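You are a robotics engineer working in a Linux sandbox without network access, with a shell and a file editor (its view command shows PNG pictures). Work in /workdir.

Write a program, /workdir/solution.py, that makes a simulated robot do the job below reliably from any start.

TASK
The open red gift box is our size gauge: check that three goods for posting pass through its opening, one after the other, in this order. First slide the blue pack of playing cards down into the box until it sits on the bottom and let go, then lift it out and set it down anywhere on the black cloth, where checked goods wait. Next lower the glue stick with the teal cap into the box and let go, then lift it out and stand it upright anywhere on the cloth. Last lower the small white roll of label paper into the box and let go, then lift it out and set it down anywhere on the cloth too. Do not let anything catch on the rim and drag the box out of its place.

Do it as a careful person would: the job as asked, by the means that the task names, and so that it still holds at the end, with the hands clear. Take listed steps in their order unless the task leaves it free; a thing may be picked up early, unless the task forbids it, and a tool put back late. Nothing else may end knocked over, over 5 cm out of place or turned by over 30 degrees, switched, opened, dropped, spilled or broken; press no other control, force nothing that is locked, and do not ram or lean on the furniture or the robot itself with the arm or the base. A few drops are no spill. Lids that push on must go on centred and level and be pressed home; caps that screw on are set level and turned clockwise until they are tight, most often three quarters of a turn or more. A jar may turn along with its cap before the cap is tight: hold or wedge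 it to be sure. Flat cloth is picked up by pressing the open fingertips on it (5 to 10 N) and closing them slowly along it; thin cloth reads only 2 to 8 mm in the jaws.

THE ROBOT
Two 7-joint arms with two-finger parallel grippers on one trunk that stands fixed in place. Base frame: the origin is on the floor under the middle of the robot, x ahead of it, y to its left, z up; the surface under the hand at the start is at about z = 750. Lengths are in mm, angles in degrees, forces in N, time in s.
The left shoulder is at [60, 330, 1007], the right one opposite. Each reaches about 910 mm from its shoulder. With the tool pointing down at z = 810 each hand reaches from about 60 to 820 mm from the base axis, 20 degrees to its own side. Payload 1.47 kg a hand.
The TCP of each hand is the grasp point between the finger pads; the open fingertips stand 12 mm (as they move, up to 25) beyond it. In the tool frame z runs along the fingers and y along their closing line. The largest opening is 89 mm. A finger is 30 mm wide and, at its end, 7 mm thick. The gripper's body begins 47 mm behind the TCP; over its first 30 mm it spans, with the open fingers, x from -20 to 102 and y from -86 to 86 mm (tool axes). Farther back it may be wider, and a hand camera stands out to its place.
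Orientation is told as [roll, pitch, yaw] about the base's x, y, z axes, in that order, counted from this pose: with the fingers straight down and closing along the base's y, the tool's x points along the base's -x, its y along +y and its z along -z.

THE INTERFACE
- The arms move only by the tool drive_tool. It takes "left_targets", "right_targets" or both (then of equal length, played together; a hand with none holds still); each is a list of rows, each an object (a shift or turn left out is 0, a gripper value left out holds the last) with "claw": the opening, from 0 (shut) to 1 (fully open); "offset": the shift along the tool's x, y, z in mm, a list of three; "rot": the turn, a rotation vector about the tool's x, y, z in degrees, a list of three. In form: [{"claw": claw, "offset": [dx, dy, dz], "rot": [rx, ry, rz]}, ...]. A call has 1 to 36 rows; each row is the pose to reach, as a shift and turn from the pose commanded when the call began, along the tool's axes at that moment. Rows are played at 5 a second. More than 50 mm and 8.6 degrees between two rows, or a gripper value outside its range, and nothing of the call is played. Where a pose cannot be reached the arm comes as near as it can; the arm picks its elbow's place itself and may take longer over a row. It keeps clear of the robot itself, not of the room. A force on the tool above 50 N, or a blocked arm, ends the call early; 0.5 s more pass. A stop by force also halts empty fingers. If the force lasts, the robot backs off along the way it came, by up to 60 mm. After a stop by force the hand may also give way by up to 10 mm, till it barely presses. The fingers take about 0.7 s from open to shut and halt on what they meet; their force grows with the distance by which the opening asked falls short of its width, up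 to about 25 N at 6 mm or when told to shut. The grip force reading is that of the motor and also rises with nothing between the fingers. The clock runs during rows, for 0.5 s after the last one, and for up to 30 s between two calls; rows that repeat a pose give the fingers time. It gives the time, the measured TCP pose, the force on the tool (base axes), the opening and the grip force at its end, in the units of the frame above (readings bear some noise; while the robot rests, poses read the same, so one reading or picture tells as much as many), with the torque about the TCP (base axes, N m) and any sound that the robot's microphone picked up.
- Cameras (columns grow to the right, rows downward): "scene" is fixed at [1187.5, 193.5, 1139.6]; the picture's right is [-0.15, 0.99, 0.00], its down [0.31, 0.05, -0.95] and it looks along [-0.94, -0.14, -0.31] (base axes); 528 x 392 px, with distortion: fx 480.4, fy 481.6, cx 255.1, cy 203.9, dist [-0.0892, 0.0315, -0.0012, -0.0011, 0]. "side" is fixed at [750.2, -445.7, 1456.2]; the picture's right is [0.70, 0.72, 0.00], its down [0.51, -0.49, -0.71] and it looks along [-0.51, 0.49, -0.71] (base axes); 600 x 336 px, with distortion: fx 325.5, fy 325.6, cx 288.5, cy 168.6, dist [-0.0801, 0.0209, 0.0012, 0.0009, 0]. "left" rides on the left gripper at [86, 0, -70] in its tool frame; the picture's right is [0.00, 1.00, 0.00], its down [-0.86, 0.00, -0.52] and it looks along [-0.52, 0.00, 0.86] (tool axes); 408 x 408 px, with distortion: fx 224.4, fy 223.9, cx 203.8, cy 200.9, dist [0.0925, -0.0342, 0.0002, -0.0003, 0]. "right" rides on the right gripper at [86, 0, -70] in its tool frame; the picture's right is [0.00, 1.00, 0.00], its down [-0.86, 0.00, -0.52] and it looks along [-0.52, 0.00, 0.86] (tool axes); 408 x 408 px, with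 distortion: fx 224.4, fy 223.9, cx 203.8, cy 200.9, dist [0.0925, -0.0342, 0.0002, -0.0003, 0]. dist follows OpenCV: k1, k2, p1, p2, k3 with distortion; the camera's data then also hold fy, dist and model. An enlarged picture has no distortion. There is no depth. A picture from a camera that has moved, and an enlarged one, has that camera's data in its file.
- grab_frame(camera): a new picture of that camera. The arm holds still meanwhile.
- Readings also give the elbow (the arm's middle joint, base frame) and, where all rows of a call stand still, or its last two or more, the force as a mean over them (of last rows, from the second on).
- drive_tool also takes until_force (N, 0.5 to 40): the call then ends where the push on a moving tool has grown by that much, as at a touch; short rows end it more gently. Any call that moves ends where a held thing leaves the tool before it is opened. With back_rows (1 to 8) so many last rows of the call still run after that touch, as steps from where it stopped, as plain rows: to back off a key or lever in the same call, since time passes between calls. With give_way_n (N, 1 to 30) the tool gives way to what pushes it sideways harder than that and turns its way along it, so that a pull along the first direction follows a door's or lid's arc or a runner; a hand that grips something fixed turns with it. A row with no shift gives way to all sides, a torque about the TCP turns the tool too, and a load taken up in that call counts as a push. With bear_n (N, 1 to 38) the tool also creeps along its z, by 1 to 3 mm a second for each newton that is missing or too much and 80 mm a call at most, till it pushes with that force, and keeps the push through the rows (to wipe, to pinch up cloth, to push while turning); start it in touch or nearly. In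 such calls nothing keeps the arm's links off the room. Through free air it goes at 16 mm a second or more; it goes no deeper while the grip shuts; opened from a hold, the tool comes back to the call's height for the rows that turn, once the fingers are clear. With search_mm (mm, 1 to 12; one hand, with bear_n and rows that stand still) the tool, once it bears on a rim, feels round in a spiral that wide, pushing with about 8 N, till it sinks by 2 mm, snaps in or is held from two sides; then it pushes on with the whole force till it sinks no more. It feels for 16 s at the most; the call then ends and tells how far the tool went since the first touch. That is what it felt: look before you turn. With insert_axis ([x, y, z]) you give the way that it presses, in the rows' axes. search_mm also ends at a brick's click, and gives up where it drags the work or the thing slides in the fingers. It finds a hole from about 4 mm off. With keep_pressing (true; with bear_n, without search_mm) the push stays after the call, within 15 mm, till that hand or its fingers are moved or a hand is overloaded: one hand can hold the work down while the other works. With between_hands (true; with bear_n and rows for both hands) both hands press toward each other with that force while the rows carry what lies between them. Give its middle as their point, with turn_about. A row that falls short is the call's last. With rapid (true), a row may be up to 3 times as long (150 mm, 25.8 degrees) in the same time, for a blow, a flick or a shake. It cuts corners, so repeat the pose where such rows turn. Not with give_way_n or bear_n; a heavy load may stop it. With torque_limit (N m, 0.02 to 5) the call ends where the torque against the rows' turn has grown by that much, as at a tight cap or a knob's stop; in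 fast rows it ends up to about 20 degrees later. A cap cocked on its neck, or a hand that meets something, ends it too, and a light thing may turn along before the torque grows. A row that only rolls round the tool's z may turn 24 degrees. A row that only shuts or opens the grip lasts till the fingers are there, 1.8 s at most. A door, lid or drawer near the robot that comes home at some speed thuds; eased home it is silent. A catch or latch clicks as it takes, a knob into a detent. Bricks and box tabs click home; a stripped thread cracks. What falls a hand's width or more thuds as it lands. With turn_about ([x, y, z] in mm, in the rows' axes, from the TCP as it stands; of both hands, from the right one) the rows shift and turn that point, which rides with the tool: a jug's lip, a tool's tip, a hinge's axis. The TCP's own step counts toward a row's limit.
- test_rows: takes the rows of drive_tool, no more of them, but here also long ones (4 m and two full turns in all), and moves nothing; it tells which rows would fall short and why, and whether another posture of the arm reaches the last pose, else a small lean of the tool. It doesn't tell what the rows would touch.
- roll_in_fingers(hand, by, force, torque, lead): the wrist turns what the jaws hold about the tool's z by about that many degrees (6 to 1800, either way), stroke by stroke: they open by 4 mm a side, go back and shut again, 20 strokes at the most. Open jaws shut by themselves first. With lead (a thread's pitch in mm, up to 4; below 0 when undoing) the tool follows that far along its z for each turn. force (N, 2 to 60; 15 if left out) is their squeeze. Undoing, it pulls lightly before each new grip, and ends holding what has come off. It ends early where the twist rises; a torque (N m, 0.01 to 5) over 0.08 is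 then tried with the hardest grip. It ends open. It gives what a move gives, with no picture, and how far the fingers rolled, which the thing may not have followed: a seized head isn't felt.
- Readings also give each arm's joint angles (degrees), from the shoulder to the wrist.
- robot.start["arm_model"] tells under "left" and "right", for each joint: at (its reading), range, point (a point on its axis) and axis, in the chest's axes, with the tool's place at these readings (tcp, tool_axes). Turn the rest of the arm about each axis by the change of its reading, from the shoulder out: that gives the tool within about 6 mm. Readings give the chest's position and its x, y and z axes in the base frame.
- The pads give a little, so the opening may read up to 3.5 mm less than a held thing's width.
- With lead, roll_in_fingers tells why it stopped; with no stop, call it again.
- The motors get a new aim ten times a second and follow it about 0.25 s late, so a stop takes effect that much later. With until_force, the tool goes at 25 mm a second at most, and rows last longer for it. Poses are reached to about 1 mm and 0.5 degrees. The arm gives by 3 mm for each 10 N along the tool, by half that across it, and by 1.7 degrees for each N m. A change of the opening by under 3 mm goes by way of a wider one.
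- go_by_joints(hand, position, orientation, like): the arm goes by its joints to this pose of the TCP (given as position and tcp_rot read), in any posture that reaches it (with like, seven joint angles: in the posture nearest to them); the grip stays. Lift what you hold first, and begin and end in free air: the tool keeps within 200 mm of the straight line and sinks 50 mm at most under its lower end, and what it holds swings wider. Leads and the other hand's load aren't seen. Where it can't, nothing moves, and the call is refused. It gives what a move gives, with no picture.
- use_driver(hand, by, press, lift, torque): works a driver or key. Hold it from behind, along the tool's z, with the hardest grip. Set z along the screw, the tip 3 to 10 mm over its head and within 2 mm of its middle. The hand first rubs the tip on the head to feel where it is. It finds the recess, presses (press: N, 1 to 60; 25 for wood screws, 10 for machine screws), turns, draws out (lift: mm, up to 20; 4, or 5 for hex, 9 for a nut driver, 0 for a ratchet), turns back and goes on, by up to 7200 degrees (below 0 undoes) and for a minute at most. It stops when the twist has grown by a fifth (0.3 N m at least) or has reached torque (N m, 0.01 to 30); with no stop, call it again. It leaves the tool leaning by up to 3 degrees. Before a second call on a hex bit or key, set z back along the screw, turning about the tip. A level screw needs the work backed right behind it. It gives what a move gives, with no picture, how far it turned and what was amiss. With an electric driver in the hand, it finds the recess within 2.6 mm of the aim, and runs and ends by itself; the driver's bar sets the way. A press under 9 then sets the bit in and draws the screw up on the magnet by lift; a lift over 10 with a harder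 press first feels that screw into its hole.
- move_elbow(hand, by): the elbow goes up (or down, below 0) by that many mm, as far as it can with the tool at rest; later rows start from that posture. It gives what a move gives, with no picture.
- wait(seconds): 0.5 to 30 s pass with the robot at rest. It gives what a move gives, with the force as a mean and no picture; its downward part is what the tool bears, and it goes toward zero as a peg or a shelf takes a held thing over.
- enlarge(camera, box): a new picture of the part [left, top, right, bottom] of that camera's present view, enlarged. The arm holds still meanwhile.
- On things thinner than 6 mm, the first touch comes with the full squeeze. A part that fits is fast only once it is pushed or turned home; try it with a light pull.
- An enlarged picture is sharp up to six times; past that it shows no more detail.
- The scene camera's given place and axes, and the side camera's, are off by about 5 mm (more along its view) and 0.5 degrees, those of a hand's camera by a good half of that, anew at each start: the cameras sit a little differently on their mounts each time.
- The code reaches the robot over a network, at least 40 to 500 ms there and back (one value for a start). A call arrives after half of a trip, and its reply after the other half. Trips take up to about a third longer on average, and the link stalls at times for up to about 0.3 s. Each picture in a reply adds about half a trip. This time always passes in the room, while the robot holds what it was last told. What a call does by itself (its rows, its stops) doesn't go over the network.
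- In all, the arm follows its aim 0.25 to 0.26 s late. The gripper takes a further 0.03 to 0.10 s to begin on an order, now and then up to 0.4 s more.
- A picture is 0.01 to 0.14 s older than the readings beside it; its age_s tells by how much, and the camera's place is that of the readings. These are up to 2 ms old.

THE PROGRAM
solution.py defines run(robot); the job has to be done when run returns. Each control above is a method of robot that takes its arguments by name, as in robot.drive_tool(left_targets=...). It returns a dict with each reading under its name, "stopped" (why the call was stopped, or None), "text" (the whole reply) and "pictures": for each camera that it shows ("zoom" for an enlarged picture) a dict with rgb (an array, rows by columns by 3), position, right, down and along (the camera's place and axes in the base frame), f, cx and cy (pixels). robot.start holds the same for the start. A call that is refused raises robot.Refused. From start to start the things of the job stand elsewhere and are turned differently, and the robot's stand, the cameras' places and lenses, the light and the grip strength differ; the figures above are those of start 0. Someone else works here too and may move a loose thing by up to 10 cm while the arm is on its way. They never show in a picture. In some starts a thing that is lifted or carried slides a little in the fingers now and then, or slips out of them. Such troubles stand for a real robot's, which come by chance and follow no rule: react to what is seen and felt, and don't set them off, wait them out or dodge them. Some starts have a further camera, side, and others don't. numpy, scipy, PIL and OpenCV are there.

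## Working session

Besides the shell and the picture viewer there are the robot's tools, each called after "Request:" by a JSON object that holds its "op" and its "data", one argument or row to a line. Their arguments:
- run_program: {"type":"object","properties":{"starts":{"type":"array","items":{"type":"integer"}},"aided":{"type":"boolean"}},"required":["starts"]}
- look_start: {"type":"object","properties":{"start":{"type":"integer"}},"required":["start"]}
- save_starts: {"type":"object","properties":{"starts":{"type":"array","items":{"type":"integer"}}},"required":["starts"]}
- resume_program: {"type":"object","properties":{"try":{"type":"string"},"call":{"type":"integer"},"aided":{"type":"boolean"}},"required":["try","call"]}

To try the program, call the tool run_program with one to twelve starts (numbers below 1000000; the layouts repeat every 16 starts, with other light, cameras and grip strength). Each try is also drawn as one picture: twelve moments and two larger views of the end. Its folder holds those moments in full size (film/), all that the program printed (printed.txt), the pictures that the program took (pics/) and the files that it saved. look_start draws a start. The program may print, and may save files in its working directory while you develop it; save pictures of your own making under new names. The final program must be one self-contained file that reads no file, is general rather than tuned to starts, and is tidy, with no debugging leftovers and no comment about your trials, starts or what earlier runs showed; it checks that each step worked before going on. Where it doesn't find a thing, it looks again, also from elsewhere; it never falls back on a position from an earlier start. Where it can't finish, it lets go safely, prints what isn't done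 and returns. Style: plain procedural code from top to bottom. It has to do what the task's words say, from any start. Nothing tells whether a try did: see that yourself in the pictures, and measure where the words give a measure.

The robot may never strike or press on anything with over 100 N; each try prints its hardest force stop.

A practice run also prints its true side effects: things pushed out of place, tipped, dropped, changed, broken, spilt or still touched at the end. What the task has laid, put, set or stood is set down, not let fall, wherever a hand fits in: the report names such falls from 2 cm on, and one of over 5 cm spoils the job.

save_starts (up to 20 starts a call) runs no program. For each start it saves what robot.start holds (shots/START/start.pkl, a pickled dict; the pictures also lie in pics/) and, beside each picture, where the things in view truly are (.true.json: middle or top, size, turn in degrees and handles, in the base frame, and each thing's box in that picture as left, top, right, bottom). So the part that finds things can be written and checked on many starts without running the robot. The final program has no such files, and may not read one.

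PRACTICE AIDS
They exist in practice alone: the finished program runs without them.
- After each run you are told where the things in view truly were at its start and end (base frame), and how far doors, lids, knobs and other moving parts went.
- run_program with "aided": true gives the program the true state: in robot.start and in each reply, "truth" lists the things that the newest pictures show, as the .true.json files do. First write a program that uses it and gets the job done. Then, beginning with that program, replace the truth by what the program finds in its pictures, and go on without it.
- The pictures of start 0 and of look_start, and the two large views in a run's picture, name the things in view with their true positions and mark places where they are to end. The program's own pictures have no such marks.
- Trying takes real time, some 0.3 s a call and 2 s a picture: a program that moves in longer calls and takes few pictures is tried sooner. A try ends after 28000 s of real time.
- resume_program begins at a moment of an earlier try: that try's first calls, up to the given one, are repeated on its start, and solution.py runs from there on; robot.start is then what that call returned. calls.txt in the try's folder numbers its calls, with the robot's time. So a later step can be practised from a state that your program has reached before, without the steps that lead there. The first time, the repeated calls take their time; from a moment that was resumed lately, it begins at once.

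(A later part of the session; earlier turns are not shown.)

```bash
cd /workdir; ls; wc -l src/*; cat build.sh; cat src/a_head.py src/b_vision.py
```

```text
__pycache__
build.sh
out
pics
runs
shots
solution.py
src
start0
tools
  123 src/a_head.py
  269 src/b_vision.py
  163 src/c_motion.py
  236 src/d_world.py
  214 src/e_plan.py
  225 src/f_job.py
  115 src/z_dev.py
 1345 total
cd /workdir; cat src/[a-f]_*.py > solution.py; if [ "$1" = dev ]; then sed "s/^#FAULTS/$2/" src/z_dev.py >> solution.py; fi; python3 -m py_compile solution.py
"""Pass the cards, the glue stick and the label roll through the gift box, then onto the cloth."""
from itertools import product

import cv2
import numpy as np
from scipy import ndimage
from scipy.optimize import least_squares, minimize
from scipy.spatial.transform import Rotation

TABLE = 750.0
FLOOR = TABLE + 4.0
RIM = TABLE + 42.0
HANDS = ("right", "left")
SHOULDER = {"right": np.array([60.0, -330.0]), "left": np.array([60.0, 330.0])}
REACH = (230.0, 685.0)
FULL_OPEN = 89.0
GOODS = ("cards", "glue", "roll")
WORDS = {"cards": "the pack of cards", "glue": "the glue stick", "roll": "the label roll", "box": "the gift box"}


# ---------------------------------------------------------------- geometry

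def turn(axes, angles):
    return Rotation.from_euler(axes, angles, degrees=True).as_matrix()


def tool_axes(yaw, tilt=0.0):
    """Tool axes for a heading and a tilt about the closing line; a tilt above 0 raises the camera's side."""
    return turn("ZY", [yaw, tilt]) @ np.diag([-1.0, 1.0, -1.0])


def heading(v):
    return float(np.degrees(np.arctan2(v[1], v[0])))


def unit(angle):
    return np.array([np.cos(np.radians(angle)), np.sin(np.radians(angle)), 0.0])


def wrap(angle, period=360.0):
    return (angle + period / 2) % period - period / 2


def apart(a, b):
    return float(np.linalg.norm(np.asarray(a)[:2] - np.asarray(b)[:2]))


def at_height(p, z):
    return np.array([p[0], p[1], z], float)


def tip_length(opening):
    """How far the fingertips stand beyond the TCP: they advance on an arc as they shut."""
    return float(np.sqrt(55.0 ** 2 - (opening / 2 - 9.0) ** 2) - 30.0)


def block(xs, ys, zs):
    return np.array([[x, y, z] for x in xs for y in ys for z in zs], float)


def barrel(*rings):
    return np.array([radius * unit(a) + [0, 0, z] for radius, z in rings for a in range(0, 360, 18)])


# Convex parts of each thing about its middle, with the colour that each part shows.
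PARTS = {
    "cards": [("blue", block((-33, 33), (-46, 46), (-9.5, 9.5)))],
    "glue": [("label", barrel((12, -48.5), (12, -35))), ("print", barrel((12, -35), (12, -30))),
             ("label", barrel((12, -30), (12, 9))), ("teal", barrel((12.3, 9), (12.3, 43), (9, 47), (3, 48.5)))],
    "roll": [("paper", barrel((15.5, -26), (15.5, 26)))],
    "box": [("red", block((-65.5, 65.5), (-55.5, 55.5), (-21, 21))), ("lining", block((-63.5, 63.5), (-53.5, 53.5), (21,)))],
}
CORNERS = {name: np.vstack([points for _, points in parts]) for name, parts in PARTS.items()}
SIZES = {"cards": (66.0, 92.0, 19.0), "glue": (24.7, 24.7, 97.0), "roll": (31.0, 31.0, 52.0)}
# The ways each thing can rest, the usual one first: its axes, and the turn after which it looks the same.
RESTS = {
    "cards": {"flat": (np.eye(3), 180), "side": (turn("y", 90), 180), "end": (turn("x", 90), 180)},
    "glue": {"upright": (np.eye(3), 0), "lying": (turn("y", 90), 360)},
    "roll": {"lying": (turn("y", 90), 180), "upright": (np.eye(3), 0)},
    "box": {"flat": (np.eye(3), 180)},
}


def resting(name, rest, xy, yaw, ground, lean=(0.0, 0.0)):
    """A thing that rests at a place, level or leaning, as a record with its middle and axes."""
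    axes = turn("ZYX", [yaw, *lean]) @ RESTS[name][rest][0]
    return {"name": name, "rest": rest, "yaw": float(yaw), "ground": ground, "lean": tuple(lean),
            "at": at_height(xy, ground - (CORNERS[name] @ axes[2]).min()), "axes": axes}


def corners(thing):
    return CORNERS[thing["name"]] @ thing["axes"].T + thing["at"]


def footprint(thing):
    """Points a few mm apart round the thing's outline, seen from above."""
    hull = cv2.convexHull(corners(thing)[:, :2].astype(np.float32))[:, 0].astype(float)
    return outline(hull)


def outline(polygon):
    return np.vstack([np.linspace(a, b, int(apart(a, b) / 4) + 2) for a, b in zip(polygon, np.roll(polygon, -1, axis=0))])


def box_opening(box):
    return np.array([[62, 52, 21], [-62, 52, 21], [-62, -52, 21], [62, -52, 21]]) @ box["axes"].T + box["at"]


def beyond_wall(points, box):
    """How far each point lies outside the box's walls, seen from above; below 0 inside."""
    local = (np.asarray(points)[..., :2] - box["at"][:2]) @ box["axes"][:2, :2]
    return (np.abs(local) - [64, 54]).max(axis=-1)


def over_wall(thing, box):
    """How far a thing reaches across a wall of the box; below 0 if it is all inside or all outside."""
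    beyond = beyond_wall(footprint(thing), box)
    return min(beyond.max(), -beyond.min())


def ground_at(p, box):
    return FLOOR if box is not None and beyond_wall(p, box) < 0 else TABLE


# ---------------------------------------------------------------- pictures

def wood_tone(rgb):
    """Colour ratios and brightness of the table's wood, the reference for all other colours."""
    pixels = rgb[:230].reshape(-1, 3) + 2.0
    u, v = np.log(pixels[:, 0] / pixels[:, 1]), np.log(pixels[:, 2] / pixels[:, 1])
    wood = (u > 0.0) & (u < 0.7) & (u - v > 0.28) & (v < -0.1) & (pixels[:, 1] > 35)
    if wood.sum() < 4000:
        return np.array([0.30, -0.38, 95.0])
    return np.array([np.median(u[wood]), np.median(v[wood]), np.median(pixels[wood, 1])])


def project(view, points):
    local = (points - view["at"]) @ view["axes"]
    return local[:, :2] / np.maximum(local[:, 2:], 5.0) * view["f"] + view["centre"]


def on_plane(view, pixel, z):
    ray = view["axes"] @ np.append((np.asarray(pixel) - view["centre"]) / view["f"], 1.0)
    return view["at"] + ray * (z - view["at"][2]) / min(ray[2], -0.05)


def paint(image, pixels, value, origin=(0, 0)):
    hull = cv2.convexHull(np.round(np.clip(pixels - origin, -2000, 2000) * 16).astype(np.int32))
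    cv2.fillConvexPoly(image, hull, value, shift=4)


def finger_zone(view, tcp, axes, opening):
    """The part of a hand camera's picture in which its own gripper may show."""
    zone = np.zeros(view["size"], np.uint8)
    tip, inner = tip_length(opening), opening / 2
    for side in (-1, 1):
        plate = block((-19, 19), (side * (inner - 4), side * (inner + 17)), (tip + 4, tip - 45))
        links = block((-22, 22), (side * (inner - 4), side * (inner + 30)), (tip - 34,))
        links = np.vstack([links, block((-22, 22), (side * 4, side * 92), (-50,))])
        for part in (plate, links):
            paint(zone, project(view, part @ axes.T + tcp), 1)
    return zone > 0


def ramp(value, edge, width):
    return np.clip((value - edge) / width, -1.0, 1.0)


def without_print(rate, size):
    """Close over the lettering and highlights inside a coloured patch."""
    rate = cv2.morphologyEx(rate.astype(np.float32), cv2.MORPH_CLOSE, np.ones((size, size)))
    return np.where(ndimage.binary_erosion(ndimage.binary_fill_holes(rate > 0), iterations=2), 1.0, rate)


def read_picture(picture, tone, mount, tcp, axes, opening):
    """Straighten a hand camera's picture and rate each pixel from -1 to 1 for each colour."""
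    rgb, f = picture["rgb"], picture["f"]
    lens = np.array([[f, 0, picture["cx"]], [0, picture.get("fy", f), picture["cy"]], [0, 0, 1]])
    plain = np.array([[f, 0, picture["cx"]], [0, f, picture["cy"]], [0, 0, 1]])
    maps = cv2.initUndistortRectifyMap(lens, np.array(picture.get("dist", np.zeros(5)), float), None, plain,
                                       rgb.shape[1::-1], cv2.CV_32FC1)
    image = cv2.remap(cv2.GaussianBlur(rgb.astype(np.float32), (0, 0), 0.6), *maps, cv2.INTER_LINEAR) + 2.0
    shown = cv2.remap(np.ones(rgb.shape[:2], np.float32), *maps, cv2.INTER_LINEAR) > 0.99
    camera = np.column_stack([picture["right"], picture["down"], picture["along"]])
    view = {"at": picture["position"] + axes @ mount, "axes": camera, "f": f, "size": rgb.shape[:2],
            "centre": np.array([picture["cx"], picture["cy"]]), "tcp": tcp, "tool": axes}
    body_edge = project(view, tcp + np.array([[24.0, 0.0, -47.0]]) @ axes.T)[0, 1]
    shown[int(body_edge) - 12:] = False

    glare = ramp(image.min(axis=2), 236, 6)
    u = np.log(image[..., 0] / image[..., 1]) - tone[0] + 0.30
    v = np.log(image[..., 2] / image[..., 1]) - tone[1] - 0.37
    light = image[..., 1] / tone[2]
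    blue = np.minimum(ramp(np.minimum(v - u, 1.6 * v), 0.30, 0.16), ramp(image[..., 2] / tone[2], 0.22, 0.08))
    teal = np.minimum.reduce([ramp(-u, 0.25, 0.2), ramp(-u - 2 * v, 0.1, 0.2), ramp(light, 0.25, 0.08)])
    red = np.minimum(ramp(u, 0.62, 0.15), ramp(image[..., 0] / tone[2], 0.45, 0.1))
    grey = np.minimum.reduce([ramp(v - u, -0.40, 0.1), -blue, -teal])
    lining = np.maximum(np.minimum(grey, ramp(light, 0.72, 0.1)), glare)
    paper = np.maximum(np.minimum(ramp(v - u, -0.33, 0.1), np.minimum(lining, ramp(light, 1.0, 0.2))), glare)
    blue, teal = without_print(blue, 9), without_print(teal, 3)

    zone = finger_zone(view, tcp, axes, opening)
    finger = zone & (light < 0.8) & (np.maximum(blue, teal) < 0)
    view["shown"] = shown & ~ndimage.binary_dilation(finger, iterations=2)
    view["open"] = shown & ~zone
    view["light"] = light
    view["wood"] = (np.abs(u - 0.30) < 0.16) & (np.abs(v + 0.40) < 0.2)
    view["dark"] = (np.abs(u) < 0.2) & (np.abs(v - 0.05) < 0.2) & (light < 0.72)
    covered = np.maximum(blue, teal) > 0
    view["bare"] = view["wood"] | view["dark"] | (red > 0)
    rates = {"blue": np.where(red > 0, 0, blue), "teal": teal, "paper": np.where(red > 0, 0, paper),
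             "label": np.where(teal > 0, 0.5, np.where(red > 0, 0, lining)),
             "print": np.where(teal > 0, 1.0, np.minimum(lining, 0)),
             "red": np.where(covered, 0, red), "lining": np.where(covered | view["dark"], 0, lining)}
    view["rates"] = {colour: (rate * view["shown"]).astype(np.float32) for colour, rate in rates.items()}
    return view


def cover(view, thing):
    """The window of the picture around a thing, and in it the number of the part that each pixel shows."""
    shapes = [project(view, points @ thing["axes"].T + thing["at"]) for _, points in PARTS[thing["name"]]]
    limit = np.array(view["size"][::-1])
    low = np.clip(np.vstack(shapes).min(axis=0) - 10, 0, limit - 1).astype(int)
    high = np.clip(np.vstack(shapes).max(axis=0) + 11, low + 1, limit).astype(int)
    labels = np.zeros((high - low)[::-1], np.uint8)
    for number, pixels in enumerate(shapes, 1):
        paint(labels, pixels, number, low)
    return np.s_[low[1]:high[1], low[0]:high[0]], labels


def agreement(view, thing):
    window, labels = cover(view, thing)
    return sum(float(view["rates"][colour][window][labels == number].sum())
               for number, (colour, _) in enumerate(PARTS[thing["name"]], 1))


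def fit(view, build, start, steps):
    """Vary the numbers that build a thing until its outline agrees best with the picture."""
    best = np.array(start, float)
    for scale in (1.0, 0.3):
        simplex = np.vstack([best, best + np.diag(steps) * scale])
        best = minimize(lambda x: -agreement(view, build(x)), best, method="Nelder-Mead",
                        options={"initial_simplex": simplex, "xatol": 0.1, "fatol": 2.0, "maxfev": 80 * len(best)}).x
    return judge(view, build(best))


def judge(view, thing):
    """Add how much of the thing is in view, how well it is filled, and what lies around it."""
    window, labels = cover(view, thing)
    shown, inside = view["shown"][window], labels > 0
    whole = cv2.contourArea(cv2.convexHull(project(view, corners(thing)).astype(np.float32)))
    ring = ndimage.binary_dilation(inside, iterations=7) & ~ndimage.binary_dilation(inside, iterations=2) & shown
    rates = [view["rates"][colour][window] for colour, _ in PARTS[thing["name"]]]
    rated = sum(np.abs(rate[labels == number]).sum() for number, rate in enumerate(rates, 1))
    key = view["rates"][KEY_COLOUR[thing["name"]]][window]
    thing["ray"] = thing["at"] - view["at"]
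    thing["seen"] = min(1.0, (inside & shown).sum() / max(whole, 1.0))
    thing["score"] = agreement(view, thing)
    thing["fill"] = thing["score"] / max(rated, 1.0)
    thing["spill"] = float((key[ring] > 0).mean()) if ring.any() else 1.0
    thing["alone"] = float(view["bare"][window][ring].mean()) if ring.any() else 0.0
    return thing


KEY_COLOUR = {"cards": "blue", "glue": "teal", "roll": "paper", "box": "lining"}
KEY_AREA = {"cards": (500, 18000), "glue": (150, 3000), "roll": (350, 4500), "box": (3500, 40000)}


def fit_resting(view, name, rest, xy, yaw, ground):
    if RESTS[name][rest][1] == 0:
        return fit(view, lambda x: resting(name, rest, x, 0.0, ground), xy[:2], [6, 6])
    return fit(view, lambda x: resting(name, rest, x[:2], x[2], ground), [xy[0], xy[1], yaw], [6, 6, 10])


def fits_at_blob(view, name, pixel, box):
    """The best level fits, for each way of resting, to a patch of the thing's colour."""
    for rest, (_, period) in RESTS[name].items():
        guesses = []
        for yaw in range(0, max(period, 1), 20):
            model = resting(name, rest, (0, 0), yaw, TABLE)
            patch = model["axes"] @ PARTS[name][-1][1].mean(axis=0)
            xy = on_plane(view, pixel, model["at"][2] + patch[2]) - patch
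            guesses.append(resting(name, rest, xy, yaw, ground_at(xy, box)))
        guesses.sort(key=lambda guess: -agreement(view, guess))
        for guess in guesses[:2]:
            yield fit_resting(view, name, rest, guess["at"], guess["yaw"], guess["ground"])


def propped_fits(view, level, box):
    """Fits for a good that has fallen on the rim of the box: lying on top of it, or leaning on it."""
    name, rest = level["name"], level["rest"]
    both_ways = float(name == "cards")
    yield fit_resting(view, name, rest, on_plane(view, project(view, level["at"][None])[0], RIM + 10), level["yaw"], RIM)
    for lean in [(25, 0), (-25, 0)] + [(0, 25), (0, -25)] * (name == "cards"):
        yield fit(view, lambda x: resting(name, rest, x[:2], x[2], level["ground"], np.clip(x[3:], -60, 60) * [1, both_ways]),
                  [*level["at"][:2], level["yaw"], *lean], [6, 6, 10, 10, 10])


def best_fit(view, name, pixel, box):
    """The likeliest pose for a patch of the thing's colour. Only what is propped on the box can cross its walls."""
    def worth(thing):
        likelihood = 1.2 if thing["rest"] == next(iter(RESTS[name])) else 1.0
        if any(thing["lean"]) or thing["ground"] == RIM:
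            possible = over_wall(thing, box) > -8 and corners(thing)[:, 2].max() > RIM
            likelihood *= 0.95 if any(thing["lean"]) else 0.98
        else:
            possible = box is None or over_wall(thing, box) < 6
        return thing["score"] * likelihood * (1.0 if possible else 0.5)

    fits = list(fits_at_blob(view, name, pixel, box))
    best = max(fits, key=worth)
    if box is not None and over_wall(best, box) > -40:
        if over_wall(best, box) > 3 or best["spill"] > 0.03 or best["rest"] in ("side", "end"):
            flat = [thing for thing in fits if thing["rest"] in ("flat", "lying")]
            fits += propped_fits(view, max(flat, key=lambda thing: thing["score"]), box)
    return max(fits, key=worth)


def candidates(view, name, box=None):
    """The best fit at each patch of the thing's colour that has about the thing's size."""
    mask = cv2.morphologyEx((view["rates"][KEY_COLOUR[name]] > 0).astype(np.uint8), cv2.MORPH_OPEN, np.ones((3, 3)))
    count, _, stats, middles = cv2.connectedComponentsWithStats(mask)
    found = []
    for i in range(1, count):
        place = on_plane(view, middles[i], TABLE + 25)
        depth = (place - view["at"]) @ view["axes"][:, 2]
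        area = stats[i, cv2.CC_STAT_AREA] * (depth / view["f"]) ** 2
        if depth < 520 and place[0] > 120 and KEY_AREA[name][0] < area < KEY_AREA[name][1]:
            found.append(best_fit(view, name, middles[i], box))
    return found


def silhouette(view, shapes, grow):
    """The pixels that convex shapes cover, each given by its corners, and grow pixels more."""
    mask = np.zeros(view["size"], np.uint8)
    for points in shapes:
        if ((points - view["at"]) @ view["axes"][:, 2]).min() > 10:
            paint(mask, project(view, points), 1)
    return ndimage.binary_dilation(mask, iterations=grow)


def hide(view, mask):
    view["shown"] = view["shown"] & ~mask
    for rate in view["rates"].values():
        rate[mask] = 0


def roll_in_box(view, box):
    """The white roll on the box's white bottom, standing or lying; it shows only from nearly above."""
    if judge(view, dict(box))["seen"] < 0.7 or apart(view["at"], box["at"]) > 0.45 * (view["at"][2] - RIM):
        return None
    shade = np.log(view["light"])
    return standing_roll(view, box, shade) or lying_roll(view, box, shade)


def standing_roll(view, box, shade):
    """On its end the roll shows a dark core in an evenly bright ring."""
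    def ring(radius):
        pixels = [project(view, tops + radius * unit(angle)).T[::-1] for angle in range(0, 360, 30)]
        return np.array([ndimage.map_coordinates(shade, each, order=1, mode="nearest") for each in pixels])

    tops = block(np.arange(-48, 49, 1.5), np.arange(-39, 40, 1.5), (FLOOR + 52,)) @ box["axes"].T + at_height(box["at"], 0)
    face = np.vstack([ring(9.5), ring(12.5)])
    contrast = face.min(axis=0) - np.ptp(face, axis=0) - ring(4.0).mean(axis=0)
    return judge(view, resting("roll", "upright", tops[contrast.argmax()], 0, FLOOR)) if contrast.max() > 0.08 else None


def lying_roll(view, box, shade):
    """On its side the roll is a bright patch with a sharp edge all round."""
    inside = ndimage.binary_erosion(silhouette(view, [box_opening(box)], 1), iterations=4) & view["shown"]
    around = ndimage.gaussian_filter(shade * inside, 3) / np.maximum(ndimage.gaussian_filter(inside * 1.0, 3), 1e-3)
    rate = 0.7 * ramp(shade, around + 0.006, 0.04) + 0.3 * ramp(shade, np.percentile(shade[inside], 78), 0.1)
    bright = dict(view, rates={"paper": (rate * inside).astype(np.float32)})
    fits = []
    for yaw in box["yaw"] + np.arange(0, 180, 20):
        guesses = [resting("roll", "lying", box["at"] + box["axes"] @ [x, y, 0], yaw, FLOOR)
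                   for x, y in product(range(-48, 49, 6), range(-36, 37, 6))]
        guesses = [guess for guess in guesses if beyond_wall(corners(guess), box).max() < 3]
        guesses.sort(key=lambda guess: agreement(bright, guess) * edge_share(view, shade, guess))
        roll = fit_resting(bright, "roll", "lying", guesses[-1]["at"], yaw, FLOOR)
        if edge_share(view, shade, roll) > 0.68:
            fits.append(roll)
    return max(fits, key=lambda roll: roll["score"], default=None)


def edge_share(view, shade, thing):
    """The share of a thing's outline along which the picture turns sharply darker towards the outside."""
    window, labels = cover(view, thing)
    depth = ndimage.distance_transform_edt(labels) - ndimage.distance_transform_edt(labels == 0)
    slope = sum(a * b for a, b in zip(np.gradient(shade[window]), np.gradient(ndimage.gaussian_filter(depth, 1.5))))
    return float((ndimage.maximum_filter(slope, 5)[np.abs(depth) <= 1] > 0.022).mean())
```

```bash
cd /workdir; cat src/c_motion.py src/d_world.py
```

```text
# ---------------------------------------------------------------- moving

class Setback(Exception):
    """A step did not work out; the job looks again and tries anew."""


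def other(hand):
    return "left" if hand == "right" else "right"


def tool_pose(state, hand):
    now = state["now"]
    return np.array(now[hand + "_position"], float), turn("xyz", now[hand + "_tcp_rot"]) @ tool_axes(0)


def yaw_and_tilt(axes):
    return heading(axes[:, 1]) - 90, float(np.degrees(np.arctan2(axes[2, 0], -axes[2, 2])))


def opening_of(state, hand):
    return float(state["now"][hand + "_gripper_width"])


def bearing(hand, p):
    return heading(np.asarray(p)[:2] - SHOULDER[hand])


def wrist_turn(hand, p, yaw):
    """The hand's turn against its arm, 0 to 360; the last joint has its ends at both ends of that span."""
    return (yaw - bearing(hand, p)) % 360


def reaches(hand, p, yaw=None, tilt=0.0):
    """Whether the arm works well at this place and, if a heading is given, with the hand turned so."""
    if not (REACH[0] <= apart(p, SHOULDER[hand]) <= REACH[1] and apart(p, SHOULDER[other(hand)]) > 260 and p[0] > 170):
        return False
    if yaw is None:
        return True
    wrist = at_height(p, 0) - 270 * tool_axes(yaw, tilt)[:, 2]
    return abs(wrist_turn(hand, wrist, yaw) - 180) < 165 - abs(tilt) / 2 and reaches(hand, wrist)


def arc(hand, a, b, share):
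    """A point on the way from a to b, which curves round the shoulder."""
    radius = (1 - share) * apart(a, SHOULDER[hand]) + share * apart(b, SHOULDER[hand])
    angle = (1 - share) * bearing(hand, a) + share * bearing(hand, b)
    return at_height(SHOULDER[hand], (1 - share) * a[2] + share * b[2]) + radius * unit(angle)


def way_round(hand, a, b):
    return np.array([arc(hand, a, b, share)[:2] for share in np.linspace(0, 1, 25)])


def drive(state, hand, rows, **options):
    """Play rows, and notice when a held thing is gone afterwards."""
    state["now"] = state["robot"].drive_tool(**{hand + "_targets": rows}, **options)
    held, stopped = state["held"], state["now"]["stopped"]
    if held and held["hand"] == hand and opening_of(state, hand) < held["width"] - 12:
        state["held"] = None
        tcp, axes = tool_pose(state, hand)
        fallen = resting(held["name"], held["rest"], tcp, heading(axes @ held["axes"][:, 1]) - 90, TABLE)
        state["things"][held["name"]] = dict(fallen, unsure=True)
        set_fingers(state, hand, held["width"] + 6)
        raise Setback(WORDS[held["name"]] + " slipped out of the fingers")
    return stopped


def move(state, hand, goal, yaw=None, tilt=0.0, opening=None, pace=46.0, touch=None):
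    """Go to a pose at up to pace mm a row. With touch, stop at that force; tells whether it was stopped."""
    start, axes = tool_pose(state, hand)
    yaw0, tilt0 = yaw_and_tilt(axes)
    yaw = yaw0 if yaw is None else yaw
    swing = wrist_turn(hand, goal, yaw) - wrist_turn(hand, start, yaw0) + bearing(hand, goal) - bearing(hand, start)
    if abs(wrap(yaw - yaw0)) < 8 and apart(start, goal) < 30:
        swing = wrap(yaw - yaw0)
    length = 16 * max(np.linalg.norm(arc(hand, start, goal, s + 1 / 16) - arc(hand, start, goal, s)) for s in (0, 15 / 16))
    count = max(1, int(np.ceil(max(length / pace, np.hypot(swing, tilt - tilt0) / 8.0))))
    speeds = np.ones(count) if touch else np.r_[1 / 3, 2 / 3, np.ones(max(count - 2, 0)), 0.6, 0.3, 0.1, 0.0]
    shares = np.cumsum(speeds) / speeds.sum()
    for part in np.array_split(shares, int(np.ceil(len(shares) / 36))):
        here, axes = tool_pose(state, hand)
        rows = []
        for share in part:
            wanted = tool_axes(yaw0 + swing * share, tilt0 + (tilt - tilt0) * share)
            row = {"offset": (axes.T @ (arc(hand, start, goal, share) - here)).tolist(),
                   "rot": Rotation.from_matrix(axes.T @ wanted).as_rotvec(degrees=True).tolist()}
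            if opening is not None:
                row["claw"] = min(1.0, opening / FULL_OPEN)
            rows.append(row)
        stopped = drive(state, hand, rows, **({"until_force": touch} if touch else {}))
        if stopped and touch:
            return True
        if stopped:
            raise Setback("the arm was stopped on its way: " + stopped)
    here, axes = tool_pose(state, hand)
    if np.linalg.norm(here - goal) > 12 or abs(wrap(yaw_and_tilt(axes)[0] - yaw)) > 6:
        raise Setback("the " + hand + " arm fell short of a pose")
    return False


def move_exactly(state, hand, goal, yaw, tilt=0.0):
    for _ in range(3):
        here, axes = tool_pose(state, hand)
        if np.linalg.norm(here - goal) < 1.2 and abs(wrap(yaw_and_tilt(axes)[0] - yaw)) < 0.7:
            return
        move(state, hand, goal, yaw, tilt)


def rise(state, hand, z):
    here, axes = tool_pose(state, hand)
    if here[2] < z - 3:
        move(state, hand, at_height(here, z), *yaw_and_tilt(axes), pace=30.0)


def raise_elbow(state, hand):
    """Left to itself the elbow wanders sideways, until the shoulder is at the end of its range."""
    lift, roll = np.radians(state["now"][hand + "_joint angles"][1:3])
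    if abs(np.sin(lift) * np.sin(roll)) > 0.25:
        state["now"] = state["robot"].move_elbow(hand=hand, by=300)


def set_fingers(state, hand, opening):
    drive(state, hand, [{"claw": min(1.0, opening / FULL_OPEN)}] * 2)


def passing_height(state, hand, goal, tilt):
    """The lowest TCP height at which the hand passes over all along its way, even if its load slides."""
    here, axes = tool_pose(state, hand)
    way = way_round(hand, here, goal)
    tilts = np.linspace(yaw_and_tilt(axes)[1], tilt, 7)
    points, held = obstacles(state), state["held"]
    near = np.linalg.norm(points[:, None, :2] - way, axis=2).min(axis=1) < (85 if np.abs(tilts).max() < 15 else 200)
    top = max([TABLE + (20 if held else 97)] + points[near, 2].tolist())
    depth = max(part[3] for each in tilts for part in hand_parts(25.0, each, held))
    # A load can slide by as much as it stands above the fingertips.
    slide = tip_length(held["width"]) - corners(held)[:, 2].min() if held else 0.0
    return top + depth + max(20.0, min(slide, 50.0) + 5)


def travel(state, hand, goal, yaw, tilt=0.0, opening=None):
    """Up, across and down to a pose in free air, with the other arm out of the way. A load stays at passing height."""
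    if state["active"] != hand:
        park(state, other(hand))
        state["active"] = hand
    safe = passing_height(state, hand, goal, tilt)
    rise(state, hand, safe)
    if not state["held"]:
        raise_elbow(state, hand)
    move(state, hand, at_height(goal, max(goal[2], safe)), yaw, tilt, opening, pace=36.0 if state["held"] else 46.0)
    if goal[2] < safe - 3 and not state["held"]:
        move(state, hand, goal, yaw, tilt)


def park(state, hand):
    spot = np.array([280.0, np.sign(SHOULDER[hand][1]) * 560, TABLE + 290])
    here, axes = tool_pose(state, hand)
    if np.linalg.norm(here - spot) > 30:
        twist = np.clip(wrist_turn(hand, here, yaw_and_tilt(axes)[0]), 70, 290)
        rise(state, hand, TABLE + 210)
        raise_elbow(state, hand)
        move(state, hand, spot, bearing(hand, spot) + twist)


# ---------------------------------------------------------------- what is where

CELL = 5.0
GRID = np.stack(np.meshgrid(np.arange(100, 1000, CELL), np.arange(-800, 800, CELL), indexing="ij"), axis=-1)
UNSEEN, WOOD, DARK, CLUTTER, BEHIND = range(5)


def cell_of(p):
    index = np.round((np.asarray(p)[..., :2] - GRID[0, 0]) / CELL).astype(int)
    return tuple(np.moveaxis(np.clip(index, 0, np.array(GRID.shape[:2]) - 1), -1, 0))


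def carried(held, view):
    """The held thing as it stands in the room."""
    return dict(held, at=view["tcp"] + view["tool"] @ held["at"], axes=view["tool"] @ held["axes"])


def map_surface(state, view, shapes):
    """Enter in the table's map what this view shows as bare wood, dark cloth or something else."""
    kinds = np.where(view["dark"], DARK, np.where(view["wood"], WOOD, CLUTTER)).astype(np.uint8)
    kinds = cv2.medianBlur(kinds, 5)
    kinds[silhouette(view, shapes, 8)] = BEHIND
    kinds[~view["open"]] = UNSEEN
    points = np.c_[GRID.reshape(-1, 2), np.full(GRID[..., 0].size, TABLE)]
    pixels = np.round(project(view, points)).astype(int)
    steep = np.linalg.norm(points[:, :2] - view["at"][:2], axis=1) < 1.4 * (view["at"][2] - TABLE)
    valid = steep & np.all((pixels >= 0) & (pixels < view["size"][::-1]), axis=1)
    seen = np.zeros(len(points), np.uint8)
    seen[valid] = kinds[pixels[valid, 1], pixels[valid, 0]]
    seen = seen.reshape(GRID.shape[:2])
    fresh = (seen != UNSEEN) & ((seen != BEHIND) | (state["map"] == CLUTTER))
    state["map"][fresh] = seen[fresh]


def cloth_depth(state):
    """For each cell of the map, how far it lies inside the free part of the cloth."""
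    dark = ndimage.binary_closing((state["map"] == DARK) & (GRID[..., 0] > 280))
    labels, count = ndimage.label(ndimage.binary_opening(dark, iterations=3))
    sizes = np.bincount(labels.ravel())[1:] * CELL ** 2
    if count == 0 or sizes.max() < 20000:
        return np.zeros(dark.shape)
    return ndimage.distance_transform_edt(labels == 1 + sizes.argmax()) * CELL


def plausible(thing, expected):
    """Whether a fit can be trusted; more is asked of a thing that turns up where it was not expected."""
    if expected:
        return thing["fill"] > 0.5 and thing["spill"] < 0.3 and thing["alone"] > 0.5
    return thing["fill"] > 0.6 and thing["spill"] < 0.1 and thing["alone"] > 0.85 and thing["seen"] > 0.75


def recognise(state, view, name):
    """The thing in this view, or None. Its last known place is tried as well as all patches of its colour."""
    known, box = state["things"].get(name), state["things"].get("box") if name != "box" else None
    options = [thing for thing in candidates(view, name, box) if thing["seen"] > 0.75]
    if known and judge(view, dict(known))["seen"] > (0.3 if name == "box" else 0.7):
        again = fit_resting(view, name, known["rest"], known["at"], known["yaw"], ground_at(known["at"], box))
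        if box is None or over_wall(again, box) < 6:
            options.append(dict(again, score=again["score"] * (1.15 if again["spill"] < 0.03 else 1.0)))
    distances = [apart(thing["at"], known["at"]) if known else np.inf for thing in options]
    options = [thing for thing, distance in zip(options, distances) if plausible(thing, distance < 160)
               and (distance < 250 or not known or known.get("lost"))]
    if name == "roll" and not options and known and box and (known["ground"] == FLOOR or known.get("unsure")):
        return roll_in_box(view, box)
    return max(options, key=lambda thing: thing["score"] * np.sum(thing["ray"] ** 2), default=None)


def discount_lining(view, box):
    """Keep the box's white lining from counting as label or paper; gives the pixels where it shows."""
    lined = silhouette(view, [box_opening(box)] if box else [], 3)
    for colour in ("label", "paper"):
        view["rates"][colour][lined & (view["rates"]["teal"] < 0)] = 0
    return lined


def view_of(state, hand, picture):
    if hand not in state["tone"]:
        state["tone"][hand] = wood_tone(picture["rgb"])
    return read_picture(picture, state["tone"][hand], state["mount"].get(hand, np.zeros(3)),
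                        *tool_pose(state, hand), opening_of(state, hand))


def fresh_view(state, hand):
    return view_of(state, hand, state["robot"].grab_frame(camera=hand)["pictures"][hand])


def take_in(state, view):
    """Update the things, the hold and the map from a hand camera's view; gives the names seen in it."""
    things, held = state["things"], state["held"]
    shapes, seen = [], set()
    lined = discount_lining(view, things.get("box"))
    if held:
        # Against the white lining, the glue stick shows too little of itself to tell a swing.
        on_white = lined[silhouette(view, [corners(carried(held, view))], 3)].any()
        measure_hold(held, view, may_swing=held["name"] == "cards" or not on_white)
        shapes.append(corners(carried(held, view)))
        hide(view, silhouette(view, shapes, 5))
    for name in ("box",) + GOODS:
        if held and held["name"] == name:
            continue
        thing = recognise(state, view, name)
        if thing:
            things[name] = thing
            seen.add(name)
        if name in things:
            shapes.append(corners(things[name]))
            view["bare"] = view["bare"] | silhouette(view, shapes[-1:], 3)
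        if thing and name == "box":
            discount_lining(view, thing)
        if thing and name == "glue":
            hide(view, silhouette(view, shapes[-1:], 3))
    map_surface(state, view, shapes)
    return seen


def look(state, hand):
    return take_in(state, fresh_view(state, hand))


def hard_to_see(thing):
    return thing["name"] == "roll" and thing["ground"] == FLOOR


def still_there(state, hand, thing):
    """A last glance between the fingers, in case someone has moved the thing meanwhile."""
    view = fresh_view(state, hand)
    discount_lining(view, state["things"]["box"])
    again = fit(view, lambda x: dict(thing, at=thing["at"] + [*x, 0]), [0, 0], [5, 5])
    return again["fill"] > 0.6 and apart(again["at"], thing["at"]) < 8


def measure_hold(held, view, may_swing):
    """Follow how the held thing has slid or swung between the fingers; small differences are the camera's own."""
    if held["name"] == "roll":
        return
    down = view["tool"].T @ [0, 0, -1.0]
    pads = np.array([0, 0, tip_length(held["width"]) - 12])
    play = 12.0 if held["name"] == "cards" else 0.0

    def build(x):
        swing = turn("y", np.clip(x[3], -45, 45) if may_swing else 0.0)
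        shift = x[0] * down + np.clip(x[1], -play, play) * np.cross([0, 1, 0], down) + [0, np.clip(x[2], -3, 3), 0]
        return carried(dict(held, at=pads + swing @ (held["at"] - pads) + shift, axes=swing @ held["axes"]), view)

    slide = max(np.arange(-21, SIZES[held["name"]][2] / 2 + 6, 3.0), key=lambda slide: agreement(view, build([slide, 0, 0, 0])))
    thing = max((fit(view, build, [slide, 0, 0, swing], [3, 3, 2, 5]) for swing in (0, -15, 15)), key=lambda t: t["score"])
    at, axes = view["tool"].T @ (thing["at"] - view["tcp"]) * [1, 0, 1], view["tool"].T @ thing["axes"]
    swung = np.degrees(Rotation.from_matrix(axes @ held["axes"].T).magnitude())
    if thing["fill"] < 0.6 or thing["score"] < 1.05 * agreement(view, carried(held, view)):
        return
    if swung > (7 if held["name"] == "glue" else 3.5):
        held["axes"] = axes
    elif np.all(np.abs(at - held["at"]) < [3.5, 1, 6]):
        return
    held["at"] = at


def look_from_above(state, hand, p, yaw, height=150.0, opening=None, slant=0.0):
    """Put the hand's camera nearly straight over a place, or slant mm short of that, and look."""
    spot = at_height(p, TABLE + height) + (35 + 0.13 * height - slant) * unit(yaw)
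    limit = REACH[1] + 10 - max(0.0, height - 150) * 0.3
    radius = np.clip(apart(spot, SHOULDER[hand]), REACH[0], limit)
    spot = at_height(SHOULDER[hand], spot[2]) + radius * unit(bearing(hand, spot))
    twist = np.clip(wrist_turn(hand, p, yaw) + bearing(hand, p) - bearing(hand, spot), 20, 340)
    travel(state, hand, spot, bearing(hand, spot) + twist, opening=opening)
    return look(state, hand)


def lookouts(state, likely):
    """Places from which to search the table: over the likely places first, from three sides, then everywhere."""
    hands = [state["held"]["hand"]] if state["held"] else sorted(HANDS, key=lambda hand: hand != state["active"])
    twists = sorted((90, 180, 270), key=lambda twist: abs(twist - present_twist(state, hands[0])))
    for twist, p in product(twists, likely):
        hand = next((hand for hand in hands if apart(p, SHOULDER[hand]) < REACH[1] + 30), None)
        hand = hand or min(hands, key=lambda hand: apart(p, SHOULDER[hand]))
        yield hand, p, bearing(hand, p) + twist
    for hand in hands:
        inward = -np.sign(SHOULDER[hand][1])
        for angle, radius in ((45, 400), (40, 620), (5, 620), (5, 380), (-35, 380), (-25, 620)):
            yield hand, at_height(SHOULDER[hand], 0) + radius * unit(inward * angle), inward * angle + 180


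def present_twist(state, hand):
    here, axes = tool_pose(state, hand)
    return wrist_turn(hand, here, yaw_and_tilt(axes)[0])


def search(state, name):
    """Look for a thing where it was last, in the box if that is close by, and then all over the table."""
    known, box = state["things"].get(name), state["things"].get("box")
    likely = [known["at"]] if known else []
    if known and box and 40 < apart(known["at"], box["at"]) < 200:
        likely.append(box["at"])
    for count, (hand, p, yaw) in enumerate(lookouts(state, likely)):
        if known and count == 3:
            known["lost"] = True
        if name in look_from_above(state, hand, p, yaw, 260.0):
            return
    raise Setback(WORDS[name] + " is not to be found")


def survey_cloth(state):
    """Look at the cloth from above, searching for it first if need be; gives the names of the things seen."""
    for hand, p, yaw in lookouts(state, []):
        if cloth_depth(state).any():
            break
        look_from_above(state, hand, p, yaw, 260.0)
    if not cloth_depth(state).any():
        raise Setback("the black cloth is not to be found")
    middle = GRID[cloth_depth(state) > 0].mean(axis=0)
    hand = state["held"]["hand"] if state["held"] else min(HANDS, key=lambda hand: apart(middle, SHOULDER[hand]))
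    twist = 310 if present_twist(state, hand) > 180 else 50
    return look_from_above(state, hand, middle - [70, 0], bearing(hand, middle) + twist, 270.0)


def calibrate(state, hand, name):
    """Find how the hand's camera sits on its mount: seen from several sides, a thing must be at one place."""
    if reaches(hand, state["things"]["box"]["at"]):
        name = "box"
    first, second = (270, 90) if present_twist(state, hand) > 180 else (90, 270)
    terms, places = [np.c_[np.zeros((3, 2)), 0.15 * np.eye(3)]], [np.zeros(3)]
    for twist, slant in [(first, 0), (second, 0)] + [(second, 130)] * (name == "box"):
        p = state["things"][name]["at"]
        if name not in look_from_above(state, hand, p, bearing(hand, p) + twist, 165.0, FULL_OPEN, slant):
            search(state, name)
            return
        ray = state["things"][name]["ray"]
        terms.append(np.c_[np.eye(2), np.c_[-np.eye(2), ray[:2] / ray[2]] @ tool_pose(state, hand)[1]])
        places.append(state["things"][name]["at"][:2])
    terms, places = np.vstack(terms), np.concatenate(places)
    solution = np.linalg.lstsq(terms, places, rcond=None)[0]
    if np.linalg.norm(solution[2:]) < 11 and np.abs(terms @ solution - places).max() < 3:
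        state["mount"][hand] = solution[2:]
        state["things"][name]["at"][:2] = solution[:2]
```

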